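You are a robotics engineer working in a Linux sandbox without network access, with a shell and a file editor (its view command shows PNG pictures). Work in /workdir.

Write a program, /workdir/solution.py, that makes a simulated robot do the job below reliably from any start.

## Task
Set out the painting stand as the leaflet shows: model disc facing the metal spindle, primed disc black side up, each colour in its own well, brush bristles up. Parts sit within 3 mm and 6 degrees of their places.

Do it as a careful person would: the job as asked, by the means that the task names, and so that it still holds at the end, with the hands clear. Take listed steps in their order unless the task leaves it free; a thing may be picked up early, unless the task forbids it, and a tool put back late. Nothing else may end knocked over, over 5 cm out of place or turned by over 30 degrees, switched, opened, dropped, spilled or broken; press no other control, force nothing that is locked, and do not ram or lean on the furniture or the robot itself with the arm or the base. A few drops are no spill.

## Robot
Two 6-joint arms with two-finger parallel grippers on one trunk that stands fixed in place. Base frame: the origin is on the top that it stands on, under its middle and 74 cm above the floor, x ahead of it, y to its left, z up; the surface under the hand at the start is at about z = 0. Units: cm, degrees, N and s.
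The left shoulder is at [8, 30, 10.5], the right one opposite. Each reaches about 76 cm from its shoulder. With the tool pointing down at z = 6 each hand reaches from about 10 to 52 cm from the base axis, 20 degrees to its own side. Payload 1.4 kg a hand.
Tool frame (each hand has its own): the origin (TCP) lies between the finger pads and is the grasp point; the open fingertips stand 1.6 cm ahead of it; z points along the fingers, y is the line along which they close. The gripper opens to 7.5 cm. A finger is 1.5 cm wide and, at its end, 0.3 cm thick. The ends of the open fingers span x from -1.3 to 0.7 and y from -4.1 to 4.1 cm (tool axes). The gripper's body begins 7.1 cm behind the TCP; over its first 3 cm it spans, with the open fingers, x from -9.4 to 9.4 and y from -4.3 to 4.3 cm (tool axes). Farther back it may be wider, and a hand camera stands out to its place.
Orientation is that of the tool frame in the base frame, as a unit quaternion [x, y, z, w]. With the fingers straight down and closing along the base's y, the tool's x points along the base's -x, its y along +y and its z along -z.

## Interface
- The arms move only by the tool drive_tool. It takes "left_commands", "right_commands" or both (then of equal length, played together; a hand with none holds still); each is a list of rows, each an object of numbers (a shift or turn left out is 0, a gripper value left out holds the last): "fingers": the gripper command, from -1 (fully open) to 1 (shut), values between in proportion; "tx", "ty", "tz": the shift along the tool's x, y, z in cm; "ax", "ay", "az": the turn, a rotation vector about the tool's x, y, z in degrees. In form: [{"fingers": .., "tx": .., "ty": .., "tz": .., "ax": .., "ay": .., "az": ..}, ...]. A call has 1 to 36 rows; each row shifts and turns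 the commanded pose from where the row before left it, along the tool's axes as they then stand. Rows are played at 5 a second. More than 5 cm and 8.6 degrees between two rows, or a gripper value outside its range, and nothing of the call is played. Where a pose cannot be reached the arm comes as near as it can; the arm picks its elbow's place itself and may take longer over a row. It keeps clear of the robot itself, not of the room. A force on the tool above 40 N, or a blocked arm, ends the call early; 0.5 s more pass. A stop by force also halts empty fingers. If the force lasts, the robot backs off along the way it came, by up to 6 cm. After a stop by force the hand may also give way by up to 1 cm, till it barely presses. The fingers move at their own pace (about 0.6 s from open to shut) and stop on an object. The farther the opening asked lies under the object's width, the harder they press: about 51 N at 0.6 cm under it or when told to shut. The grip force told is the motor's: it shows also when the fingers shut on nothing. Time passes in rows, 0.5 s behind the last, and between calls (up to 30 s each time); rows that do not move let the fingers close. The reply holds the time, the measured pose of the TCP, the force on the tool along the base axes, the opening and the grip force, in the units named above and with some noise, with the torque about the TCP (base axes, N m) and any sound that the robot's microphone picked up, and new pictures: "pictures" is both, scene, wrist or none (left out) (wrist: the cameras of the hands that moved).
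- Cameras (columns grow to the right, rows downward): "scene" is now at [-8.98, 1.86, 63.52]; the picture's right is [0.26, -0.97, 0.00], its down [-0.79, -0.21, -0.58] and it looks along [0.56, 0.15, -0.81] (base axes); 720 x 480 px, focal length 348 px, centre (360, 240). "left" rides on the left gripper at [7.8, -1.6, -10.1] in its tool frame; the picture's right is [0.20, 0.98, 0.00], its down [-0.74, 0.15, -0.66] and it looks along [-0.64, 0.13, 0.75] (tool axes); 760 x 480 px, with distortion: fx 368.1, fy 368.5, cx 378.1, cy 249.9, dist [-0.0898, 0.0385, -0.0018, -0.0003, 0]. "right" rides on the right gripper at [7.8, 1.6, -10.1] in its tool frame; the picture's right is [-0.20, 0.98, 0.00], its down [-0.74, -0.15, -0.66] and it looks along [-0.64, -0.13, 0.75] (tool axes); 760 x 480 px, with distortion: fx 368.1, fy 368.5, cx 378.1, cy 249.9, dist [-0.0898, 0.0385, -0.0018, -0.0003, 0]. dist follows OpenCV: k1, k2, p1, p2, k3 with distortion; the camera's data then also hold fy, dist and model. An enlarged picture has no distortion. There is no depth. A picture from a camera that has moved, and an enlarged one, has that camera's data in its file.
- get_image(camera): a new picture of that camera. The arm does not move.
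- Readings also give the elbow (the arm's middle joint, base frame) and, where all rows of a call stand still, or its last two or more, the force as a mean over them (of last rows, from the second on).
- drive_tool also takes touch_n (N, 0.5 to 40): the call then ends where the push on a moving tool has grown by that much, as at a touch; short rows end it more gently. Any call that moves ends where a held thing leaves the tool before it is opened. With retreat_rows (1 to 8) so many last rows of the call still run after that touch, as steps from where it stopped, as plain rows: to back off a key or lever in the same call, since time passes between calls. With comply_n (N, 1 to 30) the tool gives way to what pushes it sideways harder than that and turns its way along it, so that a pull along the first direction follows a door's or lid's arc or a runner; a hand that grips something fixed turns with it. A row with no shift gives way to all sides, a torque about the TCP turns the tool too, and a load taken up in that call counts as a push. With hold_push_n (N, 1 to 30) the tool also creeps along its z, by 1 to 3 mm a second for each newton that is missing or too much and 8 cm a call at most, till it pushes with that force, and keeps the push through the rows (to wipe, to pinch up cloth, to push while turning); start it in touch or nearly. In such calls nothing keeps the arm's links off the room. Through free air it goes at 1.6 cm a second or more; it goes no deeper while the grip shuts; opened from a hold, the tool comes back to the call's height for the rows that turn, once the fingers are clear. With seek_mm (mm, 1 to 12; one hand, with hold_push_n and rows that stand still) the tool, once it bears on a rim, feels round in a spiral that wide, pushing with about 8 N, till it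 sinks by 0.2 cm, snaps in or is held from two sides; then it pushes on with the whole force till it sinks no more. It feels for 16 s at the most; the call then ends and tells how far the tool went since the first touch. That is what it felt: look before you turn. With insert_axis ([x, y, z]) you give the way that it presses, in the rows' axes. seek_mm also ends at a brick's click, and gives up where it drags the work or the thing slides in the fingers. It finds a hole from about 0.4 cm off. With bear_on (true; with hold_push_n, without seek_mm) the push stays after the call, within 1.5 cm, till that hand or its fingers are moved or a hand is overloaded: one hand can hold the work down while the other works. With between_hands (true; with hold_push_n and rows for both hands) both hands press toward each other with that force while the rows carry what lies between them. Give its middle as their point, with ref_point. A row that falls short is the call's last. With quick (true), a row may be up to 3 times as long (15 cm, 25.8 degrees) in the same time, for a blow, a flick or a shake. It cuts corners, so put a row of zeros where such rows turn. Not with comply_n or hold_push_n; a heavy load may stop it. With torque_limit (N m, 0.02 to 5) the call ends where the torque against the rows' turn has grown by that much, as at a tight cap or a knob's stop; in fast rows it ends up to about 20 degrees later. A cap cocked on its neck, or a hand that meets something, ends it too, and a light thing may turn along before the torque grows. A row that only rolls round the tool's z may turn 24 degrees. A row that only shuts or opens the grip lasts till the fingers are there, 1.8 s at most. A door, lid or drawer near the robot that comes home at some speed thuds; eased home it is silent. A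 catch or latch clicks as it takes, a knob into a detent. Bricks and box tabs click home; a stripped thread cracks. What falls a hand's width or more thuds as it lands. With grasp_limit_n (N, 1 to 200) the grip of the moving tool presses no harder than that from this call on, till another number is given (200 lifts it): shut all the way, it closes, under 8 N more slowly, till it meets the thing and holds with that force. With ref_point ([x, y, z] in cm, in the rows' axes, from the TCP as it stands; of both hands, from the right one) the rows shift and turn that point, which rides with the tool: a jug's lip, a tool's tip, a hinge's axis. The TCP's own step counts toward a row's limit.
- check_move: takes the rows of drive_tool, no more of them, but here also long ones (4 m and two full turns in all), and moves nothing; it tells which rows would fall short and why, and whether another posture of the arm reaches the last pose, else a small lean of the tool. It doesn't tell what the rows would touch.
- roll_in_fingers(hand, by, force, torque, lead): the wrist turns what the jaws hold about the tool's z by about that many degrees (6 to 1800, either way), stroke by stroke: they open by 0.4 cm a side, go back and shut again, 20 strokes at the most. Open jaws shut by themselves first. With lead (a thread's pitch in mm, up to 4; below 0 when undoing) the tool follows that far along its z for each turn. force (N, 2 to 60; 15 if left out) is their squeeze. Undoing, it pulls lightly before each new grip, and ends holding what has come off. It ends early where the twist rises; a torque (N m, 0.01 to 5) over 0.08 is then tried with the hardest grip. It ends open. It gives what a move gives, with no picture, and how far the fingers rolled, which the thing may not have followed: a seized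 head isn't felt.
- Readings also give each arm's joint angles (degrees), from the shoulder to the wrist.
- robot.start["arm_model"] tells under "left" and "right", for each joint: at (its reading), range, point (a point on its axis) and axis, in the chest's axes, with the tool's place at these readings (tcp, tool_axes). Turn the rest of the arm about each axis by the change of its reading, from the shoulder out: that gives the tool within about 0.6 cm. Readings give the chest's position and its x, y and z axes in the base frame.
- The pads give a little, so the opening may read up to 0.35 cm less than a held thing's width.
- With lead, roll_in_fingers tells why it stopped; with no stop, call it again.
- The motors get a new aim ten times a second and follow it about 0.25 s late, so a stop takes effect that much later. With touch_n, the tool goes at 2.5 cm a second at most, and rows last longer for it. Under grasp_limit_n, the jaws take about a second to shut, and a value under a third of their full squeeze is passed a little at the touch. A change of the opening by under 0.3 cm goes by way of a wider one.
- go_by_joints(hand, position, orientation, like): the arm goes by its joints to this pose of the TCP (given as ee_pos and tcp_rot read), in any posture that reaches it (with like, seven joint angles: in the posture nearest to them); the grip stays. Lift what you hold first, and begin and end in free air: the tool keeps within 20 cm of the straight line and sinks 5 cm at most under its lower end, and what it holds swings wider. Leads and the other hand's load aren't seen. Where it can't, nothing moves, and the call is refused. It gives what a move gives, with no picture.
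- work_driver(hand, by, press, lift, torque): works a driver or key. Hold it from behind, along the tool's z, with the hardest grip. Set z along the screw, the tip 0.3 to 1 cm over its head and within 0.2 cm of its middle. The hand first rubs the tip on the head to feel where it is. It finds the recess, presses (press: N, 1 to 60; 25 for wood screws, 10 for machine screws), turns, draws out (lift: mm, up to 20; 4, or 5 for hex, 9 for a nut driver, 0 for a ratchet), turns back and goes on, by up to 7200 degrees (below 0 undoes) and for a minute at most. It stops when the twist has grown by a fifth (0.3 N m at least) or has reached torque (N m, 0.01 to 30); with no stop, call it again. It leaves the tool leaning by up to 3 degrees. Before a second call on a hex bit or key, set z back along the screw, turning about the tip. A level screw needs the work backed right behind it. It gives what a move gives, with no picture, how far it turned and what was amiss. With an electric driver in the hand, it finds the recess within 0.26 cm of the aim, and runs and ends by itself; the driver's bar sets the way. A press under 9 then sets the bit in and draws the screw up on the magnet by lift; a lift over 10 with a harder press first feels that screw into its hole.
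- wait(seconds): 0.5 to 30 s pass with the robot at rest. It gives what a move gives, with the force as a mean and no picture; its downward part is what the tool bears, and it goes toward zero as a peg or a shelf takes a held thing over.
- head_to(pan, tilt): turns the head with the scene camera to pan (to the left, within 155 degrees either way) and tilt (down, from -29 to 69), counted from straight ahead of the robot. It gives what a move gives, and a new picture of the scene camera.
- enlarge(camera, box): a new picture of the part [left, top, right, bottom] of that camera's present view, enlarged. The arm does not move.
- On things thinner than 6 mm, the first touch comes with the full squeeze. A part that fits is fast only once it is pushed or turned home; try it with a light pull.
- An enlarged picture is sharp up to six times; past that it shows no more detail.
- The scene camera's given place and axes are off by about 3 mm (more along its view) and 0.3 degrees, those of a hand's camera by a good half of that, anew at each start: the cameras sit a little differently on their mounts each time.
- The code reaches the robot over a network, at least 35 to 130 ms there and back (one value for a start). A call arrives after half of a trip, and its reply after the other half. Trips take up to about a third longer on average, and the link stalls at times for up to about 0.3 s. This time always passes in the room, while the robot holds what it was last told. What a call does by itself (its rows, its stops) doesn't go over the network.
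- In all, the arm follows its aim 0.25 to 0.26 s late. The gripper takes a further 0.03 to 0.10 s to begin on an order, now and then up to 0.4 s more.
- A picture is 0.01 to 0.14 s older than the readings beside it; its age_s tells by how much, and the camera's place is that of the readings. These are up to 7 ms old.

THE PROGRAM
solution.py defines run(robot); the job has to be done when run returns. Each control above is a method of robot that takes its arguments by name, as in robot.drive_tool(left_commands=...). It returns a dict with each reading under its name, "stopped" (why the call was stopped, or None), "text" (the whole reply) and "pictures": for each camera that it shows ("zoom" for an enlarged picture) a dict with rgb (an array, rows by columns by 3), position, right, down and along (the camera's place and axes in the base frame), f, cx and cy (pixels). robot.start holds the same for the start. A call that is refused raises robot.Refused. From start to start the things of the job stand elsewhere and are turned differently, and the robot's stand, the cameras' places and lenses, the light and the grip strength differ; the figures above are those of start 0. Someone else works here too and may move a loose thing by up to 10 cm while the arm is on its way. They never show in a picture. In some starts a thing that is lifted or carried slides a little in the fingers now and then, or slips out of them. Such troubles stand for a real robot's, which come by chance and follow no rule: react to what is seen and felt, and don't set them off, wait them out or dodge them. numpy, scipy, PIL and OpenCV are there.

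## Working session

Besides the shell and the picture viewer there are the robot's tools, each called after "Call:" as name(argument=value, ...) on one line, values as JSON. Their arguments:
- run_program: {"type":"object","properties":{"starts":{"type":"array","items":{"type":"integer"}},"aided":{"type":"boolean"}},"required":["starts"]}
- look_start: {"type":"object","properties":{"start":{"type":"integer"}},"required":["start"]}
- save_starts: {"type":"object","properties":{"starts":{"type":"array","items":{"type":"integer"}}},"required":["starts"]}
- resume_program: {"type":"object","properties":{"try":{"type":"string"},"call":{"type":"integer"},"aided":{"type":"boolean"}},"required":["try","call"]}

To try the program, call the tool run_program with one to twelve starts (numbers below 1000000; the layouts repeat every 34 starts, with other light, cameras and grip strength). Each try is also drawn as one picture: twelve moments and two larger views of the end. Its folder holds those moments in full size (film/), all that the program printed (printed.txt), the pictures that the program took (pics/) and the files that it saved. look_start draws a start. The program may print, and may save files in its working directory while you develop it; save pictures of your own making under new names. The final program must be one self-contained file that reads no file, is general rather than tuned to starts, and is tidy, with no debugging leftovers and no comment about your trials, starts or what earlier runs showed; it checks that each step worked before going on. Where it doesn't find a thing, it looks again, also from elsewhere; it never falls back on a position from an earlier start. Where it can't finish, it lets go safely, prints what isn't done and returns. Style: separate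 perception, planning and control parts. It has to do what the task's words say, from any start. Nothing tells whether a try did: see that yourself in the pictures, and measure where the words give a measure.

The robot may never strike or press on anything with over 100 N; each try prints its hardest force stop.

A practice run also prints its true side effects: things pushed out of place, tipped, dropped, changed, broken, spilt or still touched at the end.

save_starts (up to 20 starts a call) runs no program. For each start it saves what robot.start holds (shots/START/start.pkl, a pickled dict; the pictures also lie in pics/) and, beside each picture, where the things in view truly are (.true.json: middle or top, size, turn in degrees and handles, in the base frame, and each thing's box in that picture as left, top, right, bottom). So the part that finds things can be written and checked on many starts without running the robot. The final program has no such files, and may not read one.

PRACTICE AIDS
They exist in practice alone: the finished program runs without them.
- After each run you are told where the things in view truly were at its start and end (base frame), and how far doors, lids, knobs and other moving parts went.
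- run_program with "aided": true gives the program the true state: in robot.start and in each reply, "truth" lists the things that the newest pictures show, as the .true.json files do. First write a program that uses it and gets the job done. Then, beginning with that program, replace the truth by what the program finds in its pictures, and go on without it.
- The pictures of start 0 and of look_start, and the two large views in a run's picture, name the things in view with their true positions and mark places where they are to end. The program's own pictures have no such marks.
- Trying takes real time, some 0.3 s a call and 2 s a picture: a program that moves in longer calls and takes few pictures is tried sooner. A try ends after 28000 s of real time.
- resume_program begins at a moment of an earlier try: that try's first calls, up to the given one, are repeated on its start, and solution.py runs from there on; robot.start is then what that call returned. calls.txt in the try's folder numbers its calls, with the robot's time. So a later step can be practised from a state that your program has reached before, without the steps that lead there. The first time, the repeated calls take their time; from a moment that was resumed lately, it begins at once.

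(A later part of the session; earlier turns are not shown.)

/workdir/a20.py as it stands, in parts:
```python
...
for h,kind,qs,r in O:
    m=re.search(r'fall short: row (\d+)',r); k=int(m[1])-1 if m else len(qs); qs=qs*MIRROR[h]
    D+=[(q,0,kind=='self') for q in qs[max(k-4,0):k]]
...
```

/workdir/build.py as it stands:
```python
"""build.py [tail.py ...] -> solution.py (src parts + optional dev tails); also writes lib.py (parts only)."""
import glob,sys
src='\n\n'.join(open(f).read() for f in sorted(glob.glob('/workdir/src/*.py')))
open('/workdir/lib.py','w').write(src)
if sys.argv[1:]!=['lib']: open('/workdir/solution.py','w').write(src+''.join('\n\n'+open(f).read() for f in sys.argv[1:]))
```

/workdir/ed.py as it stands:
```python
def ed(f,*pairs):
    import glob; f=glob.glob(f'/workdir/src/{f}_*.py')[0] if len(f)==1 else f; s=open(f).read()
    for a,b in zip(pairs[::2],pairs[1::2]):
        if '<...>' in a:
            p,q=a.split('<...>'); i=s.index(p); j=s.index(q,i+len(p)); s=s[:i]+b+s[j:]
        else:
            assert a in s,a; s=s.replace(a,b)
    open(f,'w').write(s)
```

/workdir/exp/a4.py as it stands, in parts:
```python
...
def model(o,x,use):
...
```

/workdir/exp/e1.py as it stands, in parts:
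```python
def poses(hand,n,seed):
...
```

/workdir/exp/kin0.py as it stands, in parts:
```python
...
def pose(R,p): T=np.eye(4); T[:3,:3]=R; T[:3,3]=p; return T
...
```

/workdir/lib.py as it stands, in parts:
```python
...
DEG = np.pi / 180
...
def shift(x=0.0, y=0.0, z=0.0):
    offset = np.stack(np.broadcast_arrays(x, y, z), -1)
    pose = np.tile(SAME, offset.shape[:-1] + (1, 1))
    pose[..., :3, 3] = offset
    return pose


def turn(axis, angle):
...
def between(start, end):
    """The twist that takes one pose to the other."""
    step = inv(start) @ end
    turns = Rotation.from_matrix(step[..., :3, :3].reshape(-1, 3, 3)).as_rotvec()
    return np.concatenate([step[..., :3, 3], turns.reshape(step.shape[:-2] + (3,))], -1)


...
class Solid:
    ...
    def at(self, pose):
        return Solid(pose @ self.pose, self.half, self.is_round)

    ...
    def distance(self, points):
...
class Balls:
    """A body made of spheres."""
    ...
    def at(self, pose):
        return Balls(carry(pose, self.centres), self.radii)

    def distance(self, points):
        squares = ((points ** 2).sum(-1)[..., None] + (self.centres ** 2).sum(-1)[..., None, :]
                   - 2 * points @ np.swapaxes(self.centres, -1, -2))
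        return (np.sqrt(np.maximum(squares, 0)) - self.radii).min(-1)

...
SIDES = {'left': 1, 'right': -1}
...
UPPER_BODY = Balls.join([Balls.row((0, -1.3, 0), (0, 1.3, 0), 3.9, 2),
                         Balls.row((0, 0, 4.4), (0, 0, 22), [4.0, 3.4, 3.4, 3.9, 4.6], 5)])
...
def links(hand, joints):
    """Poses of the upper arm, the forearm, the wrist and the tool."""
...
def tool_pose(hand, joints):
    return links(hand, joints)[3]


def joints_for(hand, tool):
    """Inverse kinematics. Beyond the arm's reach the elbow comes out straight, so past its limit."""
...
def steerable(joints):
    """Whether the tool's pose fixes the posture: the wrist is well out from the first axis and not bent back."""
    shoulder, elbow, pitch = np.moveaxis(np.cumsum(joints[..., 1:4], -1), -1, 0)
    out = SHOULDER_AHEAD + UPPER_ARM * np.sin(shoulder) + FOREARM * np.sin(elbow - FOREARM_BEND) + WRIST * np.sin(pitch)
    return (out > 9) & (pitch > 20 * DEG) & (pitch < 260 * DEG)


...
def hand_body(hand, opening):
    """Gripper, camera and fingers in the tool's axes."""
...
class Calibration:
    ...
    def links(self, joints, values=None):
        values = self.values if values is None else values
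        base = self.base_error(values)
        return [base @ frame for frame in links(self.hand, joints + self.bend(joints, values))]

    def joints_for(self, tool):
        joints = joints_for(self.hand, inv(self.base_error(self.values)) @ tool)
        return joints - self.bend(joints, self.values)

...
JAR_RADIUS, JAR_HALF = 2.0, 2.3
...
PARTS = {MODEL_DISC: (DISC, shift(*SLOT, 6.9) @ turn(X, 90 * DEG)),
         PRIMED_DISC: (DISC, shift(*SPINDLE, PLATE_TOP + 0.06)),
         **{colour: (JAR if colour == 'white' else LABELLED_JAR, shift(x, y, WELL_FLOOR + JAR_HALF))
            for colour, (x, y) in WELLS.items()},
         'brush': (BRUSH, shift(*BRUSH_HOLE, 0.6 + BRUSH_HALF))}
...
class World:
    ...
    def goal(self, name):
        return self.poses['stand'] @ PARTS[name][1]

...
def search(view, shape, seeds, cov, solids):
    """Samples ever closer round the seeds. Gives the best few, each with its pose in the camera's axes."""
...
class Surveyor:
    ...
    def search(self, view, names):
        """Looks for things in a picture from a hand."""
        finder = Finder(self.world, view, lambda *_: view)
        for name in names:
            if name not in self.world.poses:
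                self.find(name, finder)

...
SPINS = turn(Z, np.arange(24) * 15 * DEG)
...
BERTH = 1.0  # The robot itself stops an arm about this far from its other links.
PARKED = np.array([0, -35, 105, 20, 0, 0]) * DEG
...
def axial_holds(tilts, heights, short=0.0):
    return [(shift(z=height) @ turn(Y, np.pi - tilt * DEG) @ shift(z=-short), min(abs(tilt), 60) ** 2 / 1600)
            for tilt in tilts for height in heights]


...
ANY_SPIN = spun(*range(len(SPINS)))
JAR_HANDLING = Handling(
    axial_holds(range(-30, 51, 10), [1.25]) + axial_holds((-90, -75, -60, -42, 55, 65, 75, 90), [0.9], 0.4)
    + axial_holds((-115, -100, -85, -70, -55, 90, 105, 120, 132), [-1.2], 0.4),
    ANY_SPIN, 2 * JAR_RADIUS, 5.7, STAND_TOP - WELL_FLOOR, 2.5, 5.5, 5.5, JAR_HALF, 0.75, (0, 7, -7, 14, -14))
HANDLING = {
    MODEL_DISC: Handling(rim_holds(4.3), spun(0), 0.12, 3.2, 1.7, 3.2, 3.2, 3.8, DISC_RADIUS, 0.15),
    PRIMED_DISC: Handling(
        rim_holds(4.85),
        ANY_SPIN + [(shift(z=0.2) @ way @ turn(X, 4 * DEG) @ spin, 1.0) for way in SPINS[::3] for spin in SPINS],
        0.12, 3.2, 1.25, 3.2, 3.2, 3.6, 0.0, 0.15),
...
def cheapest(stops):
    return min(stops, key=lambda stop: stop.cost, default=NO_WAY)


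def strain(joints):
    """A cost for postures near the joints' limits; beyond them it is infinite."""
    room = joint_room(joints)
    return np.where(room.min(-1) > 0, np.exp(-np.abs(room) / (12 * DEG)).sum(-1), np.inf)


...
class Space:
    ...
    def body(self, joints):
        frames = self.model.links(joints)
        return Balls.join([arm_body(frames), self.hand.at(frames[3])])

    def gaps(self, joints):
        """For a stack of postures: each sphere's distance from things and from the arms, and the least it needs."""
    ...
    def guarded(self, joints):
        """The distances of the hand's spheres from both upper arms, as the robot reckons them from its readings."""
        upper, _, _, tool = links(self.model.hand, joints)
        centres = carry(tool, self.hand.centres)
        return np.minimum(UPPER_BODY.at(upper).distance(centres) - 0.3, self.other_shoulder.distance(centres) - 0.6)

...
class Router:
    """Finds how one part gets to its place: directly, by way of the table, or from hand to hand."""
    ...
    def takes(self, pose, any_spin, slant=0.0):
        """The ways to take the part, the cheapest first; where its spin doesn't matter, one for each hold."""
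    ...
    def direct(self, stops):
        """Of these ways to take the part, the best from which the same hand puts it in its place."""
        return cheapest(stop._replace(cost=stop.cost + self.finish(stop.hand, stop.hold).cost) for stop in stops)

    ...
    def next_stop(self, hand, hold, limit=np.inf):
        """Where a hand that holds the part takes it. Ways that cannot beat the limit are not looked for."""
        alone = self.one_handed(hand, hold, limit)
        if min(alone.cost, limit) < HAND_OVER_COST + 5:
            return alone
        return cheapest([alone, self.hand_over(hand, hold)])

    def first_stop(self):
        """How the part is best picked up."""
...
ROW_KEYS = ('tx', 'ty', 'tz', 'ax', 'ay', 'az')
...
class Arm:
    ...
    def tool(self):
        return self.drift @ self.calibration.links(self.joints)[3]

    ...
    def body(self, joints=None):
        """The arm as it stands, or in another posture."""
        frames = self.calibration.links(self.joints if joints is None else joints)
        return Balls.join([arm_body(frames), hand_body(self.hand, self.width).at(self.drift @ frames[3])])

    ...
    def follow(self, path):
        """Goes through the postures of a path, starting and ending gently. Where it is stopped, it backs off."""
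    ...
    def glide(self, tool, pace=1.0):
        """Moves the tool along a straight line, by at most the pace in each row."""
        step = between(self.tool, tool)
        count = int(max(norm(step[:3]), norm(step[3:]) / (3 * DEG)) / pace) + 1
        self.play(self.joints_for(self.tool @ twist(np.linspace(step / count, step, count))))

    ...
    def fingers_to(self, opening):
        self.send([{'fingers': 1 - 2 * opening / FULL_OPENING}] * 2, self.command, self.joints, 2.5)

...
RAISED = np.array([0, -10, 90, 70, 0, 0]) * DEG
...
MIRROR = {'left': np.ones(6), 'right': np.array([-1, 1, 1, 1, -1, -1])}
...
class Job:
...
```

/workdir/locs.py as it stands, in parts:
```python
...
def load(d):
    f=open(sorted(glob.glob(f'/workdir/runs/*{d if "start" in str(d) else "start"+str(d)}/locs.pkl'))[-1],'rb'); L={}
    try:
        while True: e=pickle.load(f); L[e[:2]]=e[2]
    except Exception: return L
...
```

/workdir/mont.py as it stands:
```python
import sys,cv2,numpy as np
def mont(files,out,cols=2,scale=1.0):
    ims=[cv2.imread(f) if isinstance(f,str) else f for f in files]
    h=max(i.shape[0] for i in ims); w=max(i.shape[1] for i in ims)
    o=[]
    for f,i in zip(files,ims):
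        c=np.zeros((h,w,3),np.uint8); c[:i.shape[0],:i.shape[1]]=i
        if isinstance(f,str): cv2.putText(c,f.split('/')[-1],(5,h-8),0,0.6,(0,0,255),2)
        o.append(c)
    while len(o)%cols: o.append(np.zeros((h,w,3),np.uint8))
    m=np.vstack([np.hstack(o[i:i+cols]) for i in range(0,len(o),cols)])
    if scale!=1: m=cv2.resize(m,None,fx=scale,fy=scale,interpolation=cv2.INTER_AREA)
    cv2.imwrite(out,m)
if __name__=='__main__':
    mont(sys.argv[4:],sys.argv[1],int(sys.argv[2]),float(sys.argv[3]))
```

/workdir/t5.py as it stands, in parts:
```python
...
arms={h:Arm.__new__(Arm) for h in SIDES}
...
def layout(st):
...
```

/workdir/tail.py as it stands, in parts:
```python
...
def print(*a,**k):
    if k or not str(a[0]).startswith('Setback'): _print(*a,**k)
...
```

```bash
cd /workdir; export OMP_NUM_THREADS=1; cat > a23.py <<'EOF'
from t5 import *
def det(R,hand,T,lift):
    sp=R.spaces[hand]; b=R.handling.back_off; q=sp.model.joints_for(np.array([T,T@shift(z=-b/2),T@shift(z=-b),shift(z=lift)@T])); th,ar,nd=sp.gaps(q)
    return hand,np.degrees(q[0]).round(),'arms',ar.min(1).round(1),ar.argmin(1)-(ar.shape[1]-len(sp.hand.radii)),'things',(th-nd).min(1).round(1),'strain',strain(q).round(1)
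if __name__=='__main__':
  for a in sys.argv[1:]:
    st,name=a.split(':'); W=layout(int(st))
    for n in PARTS:
        if n==name: break
        W.poses[n]=W.goal(n)
    R=Router(W,arms,name,HANDLING[name],[]); s=R.first_stop(); print(a,W.poses[name][:3,3],W.goal(name)[:3,3],s.cost)
    if s.cost<np.inf:
        print(' take',*det(R,s.hand,s.pose@s.hold@turn(X,s.slant),2.5),'tilt',np.degrees(np.arctan2(-s.hold[2,0],-s.hold[2,2])).round(),s.slant/DEG); n=R.next_stop(s.hand,s.hold); print(' put',round(n.cost,1),*det(R,n.hand,n.pose@n.hold,5.5))
    else:
        S=turn(Z,np.arange(72)*5*DEG); P=W.goal(name)
        for hand in SIDES:
            res=[]
            for t in range(-45,91,5):
                for T in P@S@axial_holds([t],[1.25])[0][0]:
                    if np.isfinite(strain(arms[hand].calibration.joints_for(T))):
                        d=det(R,hand,T,5.5)
                        if d[6][0]>0: res.append((d[3][0],t,d))
            for r in sorted(res,key=lambda r:-r[0])[:6]: print(r[1],*r[2])
EOF
python3 a23.py 20:yellow 26:red 30:red 28:red 24:red 24:yellow 18:white;  python3 mont.py v/m.png 2 1.0 shots/20/pics/000_scene.png shots/18/pics/000_scene.png
```

```text
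20:yellow [ 1.4 -9.7  2.3] [ 15.9  -28.4    3.67] inf
40 left [-75.  67.  22.  62.  30.  42.] arms [-1.4  0.6  0.5  0.1] [73 65 -1 49] things [ 0.1 -0.2  1.2  1.7] strain [1.  0.7 0.7 inf]
50 left [-78.  41.  77.  12.   9.   7.] arms [-1.6 -0.7  0.8 -0.4] [73 65 49 60] things [ 0.2 -1.1 -2.   0.9] strain [0. 0. 0. 0.]
40 left [-79.  50.  57.  34.   7.   8.] arms [-1.7 -1.   0.3 -0.4] [74 65 49 60] things [ 0.1 -0.6  1.1  2.7] strain [0.1 0.1 0.  0.2]
45 left [-79.  45.  68.  22.   8.   8.] arms [-1.7 -0.9  0.5 -0.4] [74 65 49 60] things [ 0.2 -1.5 -0.4  1.9] strain [0.  0.  0.  0.1]
50 left [-79.  41.  78.  11.   4.   4.] arms [-1.7 -0.9  0.4 -0.6] [74 65 49 68] things [ 0.3 -0.1 -1.1  1.6] strain [0. 0. 0. 0.]
45 left [-80.  45.  69.  22.   4.   4.] arms [-1.8 -1.   0.2 -0.6] [83 65 49 68] things [ 0.3 -0.3 -0.   2.5] strain [0.  0.  0.  0.1]
0 right [ -1. -29. 143.  66.   0.  24.] arms [1.  1.4 1.8 1.8] [84 76 52 52] things [0.1 1.5 3.2 3.2] strain [0.3 0.4 0.6 0.6]
-5 right [ -1. -23. 141.  67.  -2.  18.] arms [0.8 2.1 2.6 2.1] [20 20 44 44] things [0.2 1.4 3.2 3.1] strain [0.3 0.4 0.6 0.7]
0 right [  0. -29. 143.  66.   0.  20.] arms [0.7 1.7 2.  2. ] [20 76 52 52] things [0.4 1.3 3.1 3.1] strain [0.3 0.4 0.6 0.6]
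5 right [  3. -35. 145.  65.   2.  23.] arms [0.7 1.1 1.4 1.9] [20 76 60 60] things [0.3 1.3 3.  3.1] strain [0.4 0.4 0.6 0.6]
5 right [  2. -35. 145.  65.   2.  27.] arms [0.4 0.8 1.2 1.7] [84 76 60 60] things [0.3 1.4 3.  3.2] strain [0.4 0.4 0.6 0.6]
10 right [  6. -40. 147.  64.   4.  25.] arms [0.2 0.4 0.8 1.7] [84 76 60 60] things [0.3 1.2 2.9 3.1] strain [0.4 0.5 0.6 0.6]
26:red [16.4 29.1  2.3] [25.7  17.2   3.67] 12.396239322845224
 take left [-29. -20. 145.  64.  -6.  36.] arms [0.8 1.2 1.7 0.8] [84 76 60 76] things [0.3 1.1 2.3 1. ] strain [0.3 0.4 0.5 0.4] tilt -10.0 0.0
 put 1.6 left [-50.  -0. 125.  59.  -9.  70.] arms [11.6 11.9 12.1 12.1] [84 84 84 84] things [0.3 1.6 3.5 3.1] strain [0.2 0.2 0.3 0.3]
30:red [15.8 27.7  2.3] [26.1  11.71  3.67] 10.655860537047372
 take left [ 27.  -1. 142.  66.  20. -12.] arms [1.3 1.7 2.3 1.3] [20 20 20 72] things [0.7 1.1 2.1 0.5] strain [0.3 0.4 0.6 0.4] tilt -30.0 14.0
 put 1.4 left [-69.   5. 127.  51. -30.  81.] arms [13.9 13.7 13.7 13.9] [83 83 83 82] things [0.3 2.7 5.1 3.9] strain [0.2 0.2 0.3 0.3]
28:red [16.1 28.5  2.3] [26.2  20.11  3.67] 5.388880100438392
 take left [-32.  -6. 139.  68.  -6.  33.] arms [1.6 2.5 3.  1.6] [20 68 36 68] things [0.8 2.7 3.6 2.8] strain [0.3 0.4 0.6 0.4] tilt -20.0 7.0
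 put 1.6 left [-52.  -8. 135.  54. -20.  84.] arms [9.3 9.2 9.7 9.6] [83 82 82 82] things [0.3 2.6 4.4 3.4] strain [0.2 0.2 0.3 0.3]
24:red [ 17.1 -30.3   2.3] [31.3  21.29  3.67] 7.7998252344151515
 take right [-19. -16. 142.  63.  -5.  27.] arms [2.4 2.8 3.4 2.4] [84 76 68 76] things [0.9 3.  5.2 3. ] strain [0.3 0.3 0.5 0.3] tilt -10.0 0.0
 put 6.1 right [ 52.  -2. 130.  53. -10.  82.] arms [11.7 11.7 12.1 12.1] [84 83 83 83] things [1.7 4.4 6.1 5.7] strain [0.2 0.2 0.3 0.3]
24:yellow [ 27.2 -32.1   2.3] [31.42 27.89  3.67] 6.160446092119563
 take left [-75.  65.  37.  31. -19. -17.] arms [5.4 4.5 4.4 3.2] [-1 -1 -1 -1] things [1.7 3.5 4.7 3.1] strain [0.3 0.1 0.1 0.5] tilt 50.0 0.0
 put 2.6 left [ 10. -31. 155.  14.  30.  29.] arms [6.1 4.2 2.6 5.1] [20 20 20 20] things [0.4 0.7 1.  3.3] strain [0.4 0.4 0.3 0.2]
18:white [ 17.6 -15.3   2. ] [32.48  8.18  3.67] 9.897366888131439
 take right [ 99. -19. 157.  46.  33. -89.] arms [4.1 2.5 1.6 2.8] [78 78 78 78] things [0.3 1.4 2.  1.1] strain [0.6 0.5 0.5 0.5] tilt 55.0 14.0
 put 2.0 right [ 48.  16. 120.  -6. -26. -20.] arms [18.1 18.1 18.1 18.1] [18 18 18 18] things [0.6 2.2 3.7 5.1] strain [0. 0. 0. 0.]
```

View /workdir/v/m.png

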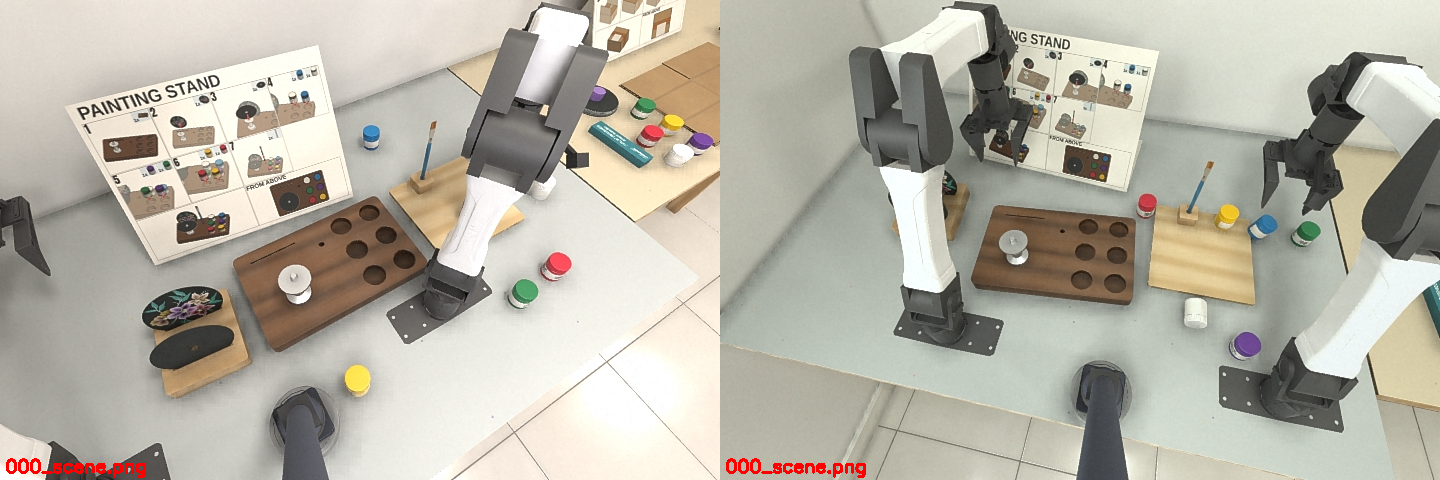

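```bash
cd /workdir; cat > e1.py <<'EOF'
from ed import ed
ed('f',
"BERTH = 1.0  # The robot itself stops an arm about this far from its other links.","BERTH = 2.0  # So far an arm keeps from the robot's other links, where it can, lest the robot stop it.",
"        own = Balls(body.centres[:, :upper], body.radii[:upper] - BERTH).distance(centres[:, -hand:])\n        arms[:, -hand:] = np.min([arms[:, -hand:], own, self.guarded(joints)], 0)",
"        own = Balls(body.centres[:, :upper], body.radii[:upper]).distance(centres[:, -hand:])\n        arms[:, -hand:] = np.minimum(arms[:, -hand:], np.minimum(own, self.guarded(joints)) + UPPER_BODY_EXCESS)",
"UPPER_BODY.at(upper).distance(centres) - 0.3, self.other_shoulder.distance(centres) - 0.6)","UPPER_BODY.at(upper).distance(centres), self.other_shoulder.distance(centres) - 0.3)",
"    ANY_SPIN, 2 * JAR_RADIUS,","    [(spin @ step, 0.0) for spin in SPINS for step in FINE_SPINS],\n    2 * JAR_RADIUS,",
"JOINT_LEVERS = ","FINE_SPINS = turn(Z, np.arange(3) * 5 * DEG)\nJOINT_LEVERS = ",
'''    def first_stop(self):<...>        best = self.direct(stops)\n''',
'''    def first_stop(self):
        """How the part is best picked up. Where the plain ways are awkward, slanted ones are tried too."""
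        pose = self.world.poses[self.name]
        plain = self.best_of(self.takes(pose, self.spins_freely))
        variants = product(FINE_SPINS, self.handling.slants if plain.cost > AWKWARD_COST else ())
        slanted = [stop for spin, slant in variants for stop in self.takes(pose @ spin, True, slant * DEG)]
        return cheapest([plain, self.best_of(sorted(slanted, key=lambda stop: stop.cost))])

    def best_of(self, stops):
        """Of these ways to take the part, the best with all that has to follow."""
''',
"defaults=[(0,), 0.0])","defaults=[(), 0.0])",
"SLANT_COST = 0.25 / DEG","SLANT_COST, AWKWARD_COST = 0.25 / DEG, 7.0",
)
EOF
python3 e1.py; python3 build.py lib; export OMP_NUM_THREADS=1
(python3 t5.py 26 28 30 21 1 3 &  python3 t5.py 24 20 13 5 7 18; wait);python3 a23.py 20:yellow 26:red 30:red 28:red
```

```text
Traceback (most recent call last):
  File "/workdir/t5.py", line 20, in <module>
    R=Router(W,arms,n,HANDLING[n],[]); a=R.first_stop(); s=f'{n[:2]} {a.cost:.0f}'
                                         ~~~~~~~~~~~~^^
  File "/workdir/lib.py", line 1357, in first_stop
    plain = self.best_of(self.takes(pose, self.spins_freely))
                         ~~~~~~~~~~^^^^^^^^^^^^^^^^^^^^^^^^^
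  File "/workdir/lib.py", line 1258, in takes
    table = self.costs(hand, tools, self.handling.rise).reshape(len(holds), -1) + SLANT_COST * abs(slant)
            ~~~~~~~~~~^^^^^^^^^^^^^^^^^^^^^^^^^^^^^^^^^
  File "/workdir/lib.py", line 1248, in costs
    tightness[left] = np.maximum(tightness[left], space.tightness(joints[left]))
                                                  ~~~~~~~~~~~~~~~^^^^^^^^^^^^^^
  File "/workdir/lib.py", line 1154, in tightness
    things, arms, needs = self.gaps(joints)
                          ~~~~~~~~~^^^^^^^^
  File "/workdir/lib.py", line 1136, in gaps
    arms[:, -hand:] = np.minimum(arms[:, -hand:], np.minimum(own, self.guarded(joints)) + UPPER_BODY_EXCESS)
                                                                                          ^^^^^^^^^^^^^^^^^
NameError: name 'UPPER_BODY_EXCESS' is not defined
Traceback (most recent call last):
  File "/workdir/t5.py", line 20, in <module>
    R=Router(W,arms,n,HANDLING[n],[]); a=R.first_stop(); s=f'{n[:2]} {a.cost:.0f}'
                                         ~~~~~~~~~~~~^^
  File "/workdir/lib.py", line 1357, in first_stop
    plain = self.best_of(self.takes(pose, self.spins_freely))
                         ~~~~~~~~~~^^^^^^^^^^^^^^^^^^^^^^^^^
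  File "/workdir/lib.py", line 1258, in takes
    table = self.costs(hand, tools, self.handling.rise).reshape(len(holds), -1) + SLANT_COST * abs(slant)
            ~~~~~~~~~~^^^^^^^^^^^^^^^^^^^^^^^^^^^^^^^^^
  File "/workdir/lib.py", line 1248, in costs
    tightness[left] = np.maximum(tightness[left], space.tightness(joints[left]))
                                                  ~~~~~~~~~~~~~~~^^^^^^^^^^^^^^
  File "/workdir/lib.py", line 1154, in tightness
    things, arms, needs = self.gaps(joints)
                          ~~~~~~~~~^^^^^^^^
  File "/workdir/lib.py", line 1136, in gaps
    arms[:, -hand:] = np.minimum(arms[:, -hand:], np.minimum(own, self.guarded(joints)) + UPPER_BODY_EXCESS)
                                                                                          ^^^^^^^^^^^^^^^^^
NameError: name 'UPPER_BODY_EXCESS' is not defined
Traceback (most recent call last):
  File "/workdir/a23.py", line 11, in <module>
    R=Router(W,arms,name,HANDLING[name],[]); s=R.first_stop(); print(a,W.poses[name][:3,3],W.goal(name)[:3,3],s.cost)
                                               ~~~~~~~~~~~~^^
  File "/workdir/lib.py", line 1357, in first_stop
    plain = self.best_of(self.takes(pose, self.spins_freely))
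                         ~~~~~~~~~~^^^^^^^^^^^^^^^^^^^^^^^^^
  File "/workdir/lib.py", line 1258, in takes
    table = self.costs(hand, tools, self.handling.rise).reshape(len(holds), -1) + SLANT_COST * abs(slant)
            ~~~~~~~~~~^^^^^^^^^^^^^^^^^^^^^^^^^^^^^^^^^
  File "/workdir/lib.py", line 1248, in costs
    tightness[left] = np.maximum(tightness[left], space.tightness(joints[left]))
                                                  ~~~~~~~~~~~~~~~^^^^^^^^^^^^^^
  File "/workdir/lib.py", line 1154, in tightness
    things, arms, needs = self.gaps(joints)
                          ~~~~~~~~~^^^^^^^^
  File "/workdir/lib.py", line 1136, in gaps
    arms[:, -hand:] = np.minimum(arms[:, -hand:], np.minimum(own, self.guarded(joints)) + UPPER_BODY_EXCESS)
                                                                                          ^^^^^^^^^^^^^^^^^
NameError: name 'UPPER_BODY_EXCESS' is not defined
```

```bash
cd /workdir; cat > e1.py <<'EOF'
from ed import ed
ed('b',"ROBOT_FIXED = ","UPPER_BODY_EXCESS = 0.7  # The spheres stand out from the true link by about this much.\nROBOT_FIXED = ")
EOF
python3 e1.py; python3 build.py lib; export OMP_NUM_THREADS=1
(python3 t5.py 26 28 30 21 1 3 &  python3 t5.py 24 20 13 5 7 18; wait) 2>&1 | tail -14;python3 a23.py 20:yellow 26:red 30:red 28:red 2>&1 | tail -14
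```

```text
26 mo 3L pr 9Lh wh 4R bl 3L gr 2L vi 2L re 10L ye 3L br 2L 9s
24 mo 2L pr 5L wh 3R bl 7Rt gr 3L vi 4L re 8Rt ye 6L br 2R 12s
28 mo 2L pr 9Lh wh 4L bl 3L gr 4L vi 3L re 5L+7 ye 3R br 2L 10s
20 mo 2R pr 5L wh 2R bl 3R gr 3R vi 2R re 2R ye 14R-7 br 2R 15s
30 mo 3L pr 9Lh wh 4R bl 3R gr 3L vi 3L re 8L+7 ye 3R br 2R 13s
21 mo 2L pr 4L wh 3R bl 2R gr 4R vi 2R re 2R ye 3R br 2R 5s
1 mo 3L pr 9Lh wh 6R bl 3R gr 3R vi 3R re 3R ye 3R br 2R 8s
13 mo 2L pr 9Lh wh 16Lh bl 3R gr 2L vi 2L re 3L ye 5R br 2L 18s
3 mo 2R pr 5L wh 3R bl 3R gr 2R vi 2R re 18Rh ye 2R br 2R 13s
5 mo 3L pr 9Lh wh 3R bl 3R gr 2L vi 12Rh re 4R ye 2R br 2R 17s
7 mo 3L pr 9Lh wh 3L bl 4R gr 2L vi 3R re 5R ye 3R br 2R 8s
18 mo 3L pr 9Lh wh 9R+7 bl 3R gr 3R vi 4R re 3R ye 3R br 2R 15s
20:yellow [ 1.4 -9.7  2.3] [ 15.9  -28.4    3.67] 14.455070881614569
 take right [ 94. -22. 143.  52.   3. 114.] arms [6.3 5.9 6.3 6.2] [81 81 81 81] things [0.2 0.8 1.6 0.5] strain [1.1 1.2 1.3 1.1] tilt 0.0 -7.0
 put 9.0 right [ -1. -29. 143.  66.   0.  24.] arms [2.  2.4 2.8 2.8] [84 76 52 52] things [0.1 1.5 3.2 3.2] strain [0.3 0.4 0.6 0.6]
26:red [16.4 29.1  2.3] [25.7  17.2   3.67] 10.329179951331984
 take left [-36. -11. 142.  66. -11.  32.] arms [2.2 2.6 3.1 1.8] [84 76 52 76] things [0.6 1.3 2.5 1.2] strain [0.3 0.4 0.6 0.4] tilt -20.0 0.0
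 put 1.6 left [-57.  -2. 130.  56. -20.  77.] arms [12.  12.  12.5 12.5] [83 83 84 83] things [0.3 2.6 4.4 3.4] strain [0.2 0.2 0.3 0.3]
30:red [15.8 27.7  2.3] [26.1  11.71  3.67] 7.712222277414131
 take left [-38.  -7. 140.  68.  -6.  35.] arms [2.7 3.1 3.6 2.2] [84 68 36 68] things [0.4 0.2 1.1 0.3] strain [0.3 0.4 0.6 0.4] tilt -20.0 7.0
 put 1.5 left [-63.   4. 124.  55. -20.  82.] arms [15.4 15.  14.4 14.4] [83 18 18 18] things [0.3 2.9 4.9 3.7] strain [0.2 0.2 0.3 0.3]
28:red [16.1 28.5  2.3] [26.2  20.11  3.67] 5.380623846964083
 take left [-32.  -6. 139.  68.  -6.  33.] arms [2.6 3.5 4.  2.6] [20 68 36 68] things [0.8 2.7 3.6 2.8] strain [0.3 0.4 0.6 0.4] tilt -20.0 7.0
 put 1.6 left [-52.  -5. 133.  56. -20.  79.] arms [10.7 10.8 11.3 11.3] [83 83 83 82] things [0.3 2.3 4.2 3.3] strain [0.2 0.2 0.3 0.3]
```

```bash
cd /workdir; export OMP_NUM_THREADS=1; cat > a24.py <<'EOF'
from locs import *
out=[]
for d in sorted(glob.glob('runs/01[34]_start*')):
    try:
        L=load(d.split('/')[1]); n=max(k[1] for k in L if k[0]=='snap'); out.append({h:a['cal']['values'] for h,a in L['snap',n]['arms'].items()})
    except Exception as e: pass
pickle.dump(out,open('cals.pkl','wb')); print(len(out))
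EOF
python3 a24.py; cat > a25.py <<'EOF'
from a23 import *
C=pickle.load(open('cals.pkl','rb'))
for a in sys.argv[1:]:
    st,name=a.split(':'); W=layout(int(st)); o=[]
    for n in PARTS:
        if n==name: break
        W.poses[n]=W.goal(n)
    for c in C:
        for h in SIDES: arms[h].calibration.values=c[h]
        R=Router(W,arms,name,HANDLING[name],[]); s=R.first_stop()
        if s.cost<np.inf:
            n=R.next_stop(s.hand,s.hold); o.append('%.0f%s%+d:%.1f'%(s.cost,s.hand[0],round(s.slant/DEG),min(det(R,s.hand,s.pose@s.hold@turn(X,s.slant),2.5)[3].min(),det(R,n.hand,n.pose@n.hold,5.5)[3].min())-.7))
        else: o.append('INF')
    print(a,*o,flush=True)
EOF
(python3 a25.py 20:yellow 28:red 24:red &  python3 a25.py 26:red 30:red 21:green; wait) 2>&1 | tail
```

```text
22
26:red 10l+0:1.2 9l+0:1.3 4l+0:1.9 8l+7:1.4 4l+0:1.9 20l+0:0.4 15l+0:0.8 21l+0:0.2 33l+0:-0.6 8l+0:1.3 18l+7:0.6 17l+0:0.8 9l+0:1.4 4l+0:1.8 25l+7:0.0 17l+0:0.8 10l+0:1.2 8l+0:1.6 13l+0:1.2 26l+0:-0.2 6l+0:1.5 7l+0:1.7
30:red 8l+7:1.5 10l+7:1.4 7l+0:1.4 6l+7:1.7 6l+0:1.7 13l+7:1.2 12l+7:1.2 14l+7:1.0 32l+7:-0.5 6l+7:1.6 14l+7:1.1 14l+7:1.0 10l+7:1.4 6l+0:1.4 22l+7:0.4 16l+7:0.8 8l+7:1.5 8l+7:1.5 12l+7:1.2 28l+7:-0.1 6l+7:1.8 5l+0:1.9
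21:green 4r+0:1.6 7r+7:1.7 4r+0:1.9 4r+0:1.7 5r+0:1.6 4r+0:1.9 5r+0:1.8 5r+0:1.9 11r+14:1.3 5r+0:1.5 7r+0:1.3 4r+0:1.9 8r+14:1.8 5r+0:1.6 4r+0:1.6 4r+0:2.0 5r+0:1.9 4r+0:2.0 9r+14:1.6 8r+14:1.6 7r+0:1.4 4r+0:2.2
20:yellow 13r-7:1.4 24r+14:0.4 12r-7:1.5 14r-7:1.4 16r+14:1.2 16r+14:1.2 19r+14:0.9 15r-7:1.2 29r+0:-0.1 21r+14:0.7 24r+14:0.4 14r-7:1.3 27r+14:0.2 13r-7:1.4 14r-7:1.3 11r+14:1.6 19r+14:0.9 10r-7:1.6 29r+14:0.1 25r+0:0.3 28r+14:0.2 15r-7:1.4
28:red 5l+7:1.9 6l+7:1.9 3l+0:1.7 5l+7:1.7 3l+0:1.7 8l+14:1.7 8r-7:1.8 10l+14:1.4 26l+14:0.2 5l+7:1.7 8l+14:1.6 8l+14:1.7 5l+7:1.7 6l+0:1.7 11r-7:1.6 8l+14:1.6 6l+7:1.8 5l+7:1.7 6l+7:1.6 20l+14:0.7 5l+7:1.9 6l+0:1.5
24:red 8r+0:2.0 8l+14:2.1 8r+0:2.0 8r+0:2.1 8r+0:1.9 8r+0:2.7 8r+0:2.3 7r+0:1.8 11r+0:1.6 8r+0:2.2 8r+0:1.8 8r+0:2.6 8l+14:1.8 8r+0:1.9 7r+0:2.0 7r+0:2.1 8r+0:2.4 7r+0:2.0 8l+14:1.6 9l+14:1.7 9r+0:1.7 7r+0:2.1
```

```bash
cd /workdir; export OMP_NUM_THREADS=1
cat > a26.py <<'EOF'
from a23 import *
C=pickle.load(open('cals.pkl','rb'))
for a in sys.argv[1:]:
    st,name,skip,op=a.split(':'); W=layout(int(st)); o=[]
    for n in PARTS:
        if n==name or n.startswith(skip): break
        W.poses[n]=W.goal(n)
    HANDLING[name]=JAR_HANDLING._replace(opening=float(op))
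    for c in [C[i] for i in (5,7,8,14,19,12,18,20)]:
        for h in SIDES: arms[h].calibration.values=c[h]
        R=Router(W,arms,name,HANDLING[name],[]); s=R.first_stop()
        if s.cost<np.inf:
            n=R.next_stop(s.hand,s.hold); o.append('%.0f%s%+d:%.1f'%(s.cost,s.hand[0],round(s.slant/DEG),min(det(R,s.hand,s.pose@s.hold@turn(X,s.slant),2.5)[3].min(),det(R,n.hand,n.pose@n.hold,5.5)[3].min())-.7))
        else: o.append('INF')
    print(a,*o,flush=True)
EOF
(python3 a26.py 20:yellow:red:5.7 20:yellow:vio:5.7 20:yellow:x:4.6 20:yellow:x:4.0 20:yellow:x:5.7 &  python3 a26.py 26:red:mo:5.7 30:red:mo:5.7 26:red:x:4.8 30:red:x:4.8 26:red:x:5.7 30:red:x:5.7; wait) 2>&1 | tail -12; python3 - <<'EOF'
import pickle,numpy as np
np.set_printoptions(precision=1,suppress=True,linewidth=200)
C=pickle.load(open('/workdir/cals.pkl','rb'))
for h in ('left','right'): print(np.array([c[h][12:15] for c in C]).T)
EOF
```

```text
26:red:mo:5.7 6l+7:1.8 6l+7:1.7 27l+7:-0.1 10r-7:1.4 20l+7:0.4 6l+0:1.5 6l+7:1.7 4l+0:1.7
30:red:mo:5.7 7l+0:1.4 4l+0:1.9 21l-14:0.5 12l+0:1.1 18l+0:0.5 4l+0:1.8 5l+0:1.8 4l+0:2.0
26:red:x:4.8 10l+7:1.5 14l+7:1.0 27l+7:-0.1 18l+7:0.6 22l+7:0.3 6l+7:1.7 7l+7:1.9 6l+0:1.6
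30:red:x:4.8 7l+7:1.7 8l+7:1.5 28l+7:-0.3 19l+7:0.7 25l+7:0.2 7l+0:1.6 7l+7:1.7 7l+0:1.7
26:red:x:5.7 20l+0:0.4 21l+0:0.2 33l+0:-0.6 25l+7:0.0 26l+0:-0.2 9l+0:1.4 13l+0:1.2 6l+0:1.5
30:red:x:5.7 13l+7:1.2 14l+7:1.0 32l+7:-0.5 22l+7:0.4 28l+7:-0.1 10l+7:1.4 12l+7:1.2 6l+7:1.8
20:yellow:red:5.7 16r+14:1.2 15r-7:1.2 29r+0:-0.1 14r-7:1.3 25r+0:0.3 27r+14:0.2 29r+14:0.1 28r+14:0.2
20:yellow:vio:5.7 4r+0:1.9 5r+0:1.9 18r+0:0.5 4r+0:1.9 14r+0:0.8 15r+0:0.8 16r+0:0.7 14r+0:0.7
20:yellow:x:4.6 13r-7:1.4 15r-7:1.3 29r-7:0.0 14r-7:1.4 25r-7:0.4 25r-7:0.3 27r-7:0.2 26r-7:0.3
20:yellow:x:4.0 11r+0:1.6 15r+0:1.3 29r-7:0.0 13r+0:1.4 25r-7:0.4 24r+0:0.4 25r+0:0.2 25r-7:0.4
20:yellow:x:5.7 16r+14:1.2 15r-7:1.2 29r+0:-0.1 14r-7:1.3 25r+0:0.3 27r+14:0.2 29r+14:0.1 28r+14:0.2
[[-0.3 -0.3 -1.3  0.  -1.6  0.6  0.6  0.7  2.7 -0.6  0.6  0.6 -0.4 -1.2  1.4  0.7 -0.2 -0.6 -0.2  2.  -0.6 -0.9]
 [ 0.1 -0.2 -0.   0.5  0.1 -0.6  0.2 -0.6  0.1  0.1 -0.3 -0.3 -0.   0.3  0.1 -0.3  0.2  0.2  0.1 -0.2  0.3  0.7]
 [ 0.  -0.2  0.  -0.3  0.  -0.2 -0.2 -0.2 -0.7  0.1 -0.2 -0.2 -0.2 -0.  -0.3 -0.4 -0.  -0.1 -0.1 -0.6  0.1  0. ]]
[[-0.7  1.2 -0.3 -0.9  0.1 -0.2  0.4 -0.   1.9  0.8  1.3 -0.1  1.4 -0.2 -0.1 -0.5  0.5 -0.4  1.6  1.6  1.4 -0.9]
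 [ 0.2 -0.4 -0.7 -0.1  0.  -0.1  0.1 -0.6 -0.   0.7  0.  -0.5 -0.2 -0.3  0.1  0.   0.5 -0.1 -0.2 -0.3  0.8  0.8]
 [ 0.  -0.2 -0.2  0.1  0.1 -0.  -0.3 -0.1 -0.3 -0.5 -0.3 -0.1 -0.1 -0.4  0.  -0.2 -0.1 -0.1 -0.4 -0.3 -0.5  0. ]]
```

```bash
cd /workdir; python3 - <<'EOF'
import pickle,re,collections
O=pickle.load(open('runs/017_start130/probe.pkl','rb'))
c=collections.Counter(re.sub(r'[-\d.]+','#',r.split(';')[0])[:230] for h,k,q,r in O)
for k,v in c.most_common(8): print(v,k)
EOF
grep -n "short\|reach" runs/016_start130/calls.txt | head -3 | cut -c1-300; sed -n 300,302p runs/016_start130/calls.txt | cut -c1-200
```

```text
893 every row is in reach
155 right hand would fall short: row # (row #: the arm would meet the robot's body
149 right hand would fall short: row #, # (row #: the arm would meet the robot's body
148 left hand would fall short: row # (row #: the arm would meet the robot's body
131 left hand would fall short: row #, # (row #: the arm would meet the robot's body
108 left hand would fall short: row #, #, # (row #: the arm would meet the robot's body
102 right hand would fall short: row #, #, # (row #: the arm would meet the robot's body
45 left hand would fall short: row #, #, #, #, #, #, #, #, #, # (row #: the arm would meet the robot's body
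300 512.7 s drive_tool
301 513.5 s go_by_joints
302 514.3 s drive_tool
```

```bash
cd /workdir; cat > probe2.py <<'EOF'
import pickle, time, re
def run(robot):
    job=Job(robot); rng=np.random.default_rng(1); out=[]
    for arm in job.arms.values():
        kept = arm.joints * (1, 0, 0, 0, 0, 1); arm.follow([RAISED + kept, PARKED + kept, PARKED])
    def check(arm,P):
        steps=between(np.array([arm.command,*P[:-1]]),P)/np.repeat([1,DEG],3)
        try: return robot.check_move(**{arm.hand+'_commands':[dict(zip(ROW_KEYS,x)) for x in steps.tolist()]})['text']
        except robot.Refused as e: return 'REFUSED '+str(e)
    for op in (5.7,4.0,7.5):
        for arm in job.arms.values(): arm.fingers_to(op)
        t0=time.time(); n=0
        while time.time()-t0<200 and n<500:
            h=('left','right')[n%2]; arm=job.arms[h]
            R=turn(Y,rng.uniform(-10,30)*DEG)@turn(X,rng.uniform(-20,20)*DEG)@turn(Z,rng.uniform(-70,70)*DEG)@turn(Y,np.pi)
            T=shift(np.linspace(19,10.6,29),30*SIDES[h],rng.uniform(3.3,7))@R; qs=joints_for(h,T)
            if not (np.isfinite(strain(qs))&steerable(qs))[:20].all(): continue
            qs=np.vstack([np.linspace(PARKED,qs[0],7)[1:-1],qs]); n+=1
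            out.append((h,op,qs,check(arm,tool_pose(h,qs))))
    pickle.dump(out,open('probe.pkl','wb')); print(len(out))
    arm=job.arms['left']; arm.fingers_to(3)
    T=shift(np.linspace(19,10.6,29),30,5)@turn(Z,-35*DEG)@turn(Y,np.pi); arm.follow([joints_for('left',T[0])])
    r=check(arm,T); k=int(re.search(r'row (\d+)',r)[1])-2; print(k,r[:150])
    arm.glide(T[k]); print(arm.tool[:3,3]); arm.fingers_to(5.7); print(arm.width,arm.tool[:3,3])
    print(check(arm,shift(z=np.arange(1,6.))@T[k])[:200]); print(check(arm,shift(np.arange(1,6.)*.2)@T[k])[:200]);  print(check(arm,shift(np.arange(1,6.)*-.2)@T[k])[:200])
    arm.glide(shift(z=5)@T[k]); print(arm.tool[:3,3])
EOF
python3 build.py probe2.py
```

```text
(no output)
```

Call:
run_program(starts=[54], aided=true)

```text
start 54: the program crashed; ended at 98 s after 1098 calls; force stops 0; side effects: none; picture: runs/018_start54/film.png
truly, at the start (base frame, cm): painting stand middle [22.3, -16.0, 4.9], turned -90.0 degrees; model flower disc middle [24.3, 9.4, 7.0], turned -94.0 degrees; primed black disc middle [17.3, 9.9, 7.0], turned -94.0 degrees; white paint jar middle [15.9, -64.6, 2.3], turned -38.0 degrees; blue paint jar middle [47.9, -40.6, 2.3], turned -30.0 degrees; green paint jar middle [-0.8, -42.8, 2.3], turned -83.0 degrees; violet paint jar middle [18.3, -46.5, 3.2], turned -34.0 degrees; red paint jar middle [0.2, -52.1, 2.3], turned 144.0 degrees; yellow paint jar middle [1.4, -9.7, 2.3], turned 85.0 degrees; blue flat brush middle [30.4, -42.9, 9.9], turned -90.0 degrees; paint jar board middle [22.6, -46.5, 1.8], turned -90.0 degrees; twin disc holder middle [20.6, 9.6, 1.6], turned -94.0 degrees; painting stand leaflet middle [47.5, -8.8, 13.3], turned -96.0 degrees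; brush box middle [17.0, -92.3, 1.0], turned 1.0 degrees
truly, at the end (base frame, cm): painting stand middle [22.3, -16.0, 4.9], turned -90.0 degrees; model flower disc middle [24.3, 9.4, 7.0], turned -94.0 degrees; primed black disc middle [17.3, 9.9, 7.0], turned -94.0 degrees; white paint jar middle [15.9, -64.6, 2.3], turned -38.0 degrees; blue paint jar middle [47.9, -40.6, 2.3], turned -30.0 degrees; green paint jar middle [-0.8, -42.8, 2.3], turned -83.0 degrees; violet paint jar middle [18.3, -46.5, 3.2], turned -34.0 degrees; yellow paint jar middle [1.4, -9.7, 2.3], turned 85.0 degrees; blue flat brush middle [30.4, -42.9, 9.9], turned -90.0 degrees; twin disc holder middle [20.6, 9.6, 1.6], turned -94.0 degrees; painting stand leaflet middle [47.5, -8.8, 13.3], turned -96.0 degrees
1085
Traceback (most recent call last):
  File "solution.py", line 1487, in follow
    self.play(postures, 1.2)
    ~~~~~~~~~^^^^^^^^^^^^^^^
  File "solution.py", line 1467, in play
    self.send([dict(zip(ROW_KEYS, step)) for step in steps.tolist()], poses[chunk[-1]], postures[chunk[-1]], tolerance)
    ~~~~~~~~~^^^^^^^^^^^^^^^^^^^^^^^^^^^^^^^^^^^^^^^^^^^^^^^^^^^^^^^^^^^^^^^^^^^^^^^^^^^^^^^^^^^^^^^^^^^^^^^^^^^^^^^^^^
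  File "solution.py", line 1449, in send
    raise Balk(reply['stopped'] or f'the {self.hand} arm fell short')
<run_path>.Balk: the left arm fell short

During handling of the above exception, another exception occurred:

Traceback (most recent call last):
  File "solution.py", line 1912, in run
    T=shift(np.linspace(19,10.6,29),30,5)@turn(Z,-35*DEG)@turn(Y,np.pi); arm.follow([joints_for('left',T[0])])
                                                                         ~~~~~~~~~~^^^^^^^^^^^^^^^^^^^^^^^^^^^
  File "solution.py", line 1489, in follow
    self.play(postures[self.reached(postures)::-1][:6])
    ~~~~~~~~~^^^^^^^^^^^^^^^^^^^^^^^^^^^^^^^^^^^^^^^^^^
  File "solution.py", line 1467, in play
    self.send([dict(zip(ROW_KEYS, step)) for step in steps.tolist()], poses[chunk[-1]], postures[chunk[-1]], tolerance)
    ~~~~~~~~~^^^^^^^^^^^^^^^^^^^^^^^^^^^^^^^^^^^^^^^^^^^^^^^^^^^^^^^^^^^^^^^^^^^^^^^^^^^^^^^^^^^^^^^^^^^^^^^^^^^^^^^^^^
  File "solution.py", line 1449, in send
    raise Balk(reply['stopped'] or f'the {self.hand} arm fell short')
<run_path>.Balk: the left arm fell short
```

```bash
cd /workdir; export OMP_NUM_THREADS=1; cat > a27.py <<'EOF'
from dev import *
import re,collections
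O=pickle.load(open('runs/018_start54/probe.pkl','rb')); D=[]
print(collections.Counter(re.sub(r'[-\d.,]+ ?','',r.split(';')[0])[:130] for h,k,q,r in O).most_common(5))
for h,op,qs,r in O:
    m=re.search(r'fall short: row (\d+)',r)
    if m and 'meet' in r.split(';')[0] and int(m[1])>7: k=int(m[1])-1; D.append((op,(qs[k]+qs[k-1])/2*MIRROR[h]))
for op in (7.5,5.7,4.0):
    Q=np.array([q for o,q in D if o==op]); fr=links('left',Q); U=UPPER_BODY.at(fr[0])
    for mo in (7.5,5.7,4.0):
        H=hand_body('left',mo).at(fr[3]); d=U.distance(H.centres)-H.radii; g=d.min(1); cam=d.argmin(1)==20
        print(op,mo,len(Q),'cam',cam.sum(),np.percentile(g[cam],[5,25,50,75,95]),'other',np.percentile(g[~cam],[5,25,50,75,95]))
EOF
python3 a27.py
```

```text
[("left hand would fall short: row (row : the arm would meet the robot's body", 543), ("right hand would fall short: row (row : the arm would meet the robot's body", 542)]
7.5 7.5 321 cam 133 [-0.55 -0.22 -0.02  0.36  0.73] other [-0.27  0.13  0.48  0.74  0.99]
7.5 5.7 321 cam 130 [-0.56 -0.23 -0.02  0.39  0.77] other [-0.28  0.39  1.01  1.32  1.56]
7.5 4.0 321 cam 135 [-0.52 -0.21  0.    0.43  0.88] other [-0.36  0.7   1.55  1.88  2.15]
5.7 7.5 310 cam 115 [-0.57 -0.28 -0.05  0.14  0.67] other [-0.41 -0.12  0.1   0.31  0.54]
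5.7 5.7 310 cam 117 [-0.57 -0.28 -0.04  0.21  0.67] other [-0.3   0.18  0.53  0.75  0.96]
5.7 4.0 310 cam 122 [-0.57 -0.25 -0.03  0.34  0.72] other [-0.29  0.44  1.06  1.3   1.47]
4.0 7.5 266 cam 99 [-0.59 -0.21 -0.08  0.13  0.66] other [-0.85 -0.54 -0.29 -0.07  0.35]
4.0 5.7 266 cam 103 [-0.59 -0.21 -0.06  0.22  0.72] other [-0.32 -0.04  0.13  0.28  0.5 ]
4.0 4.0 266 cam 108 [-0.59 -0.2  -0.03  0.36  0.8 ] other [-0.1   0.39  0.65  0.8   1.  ]
```

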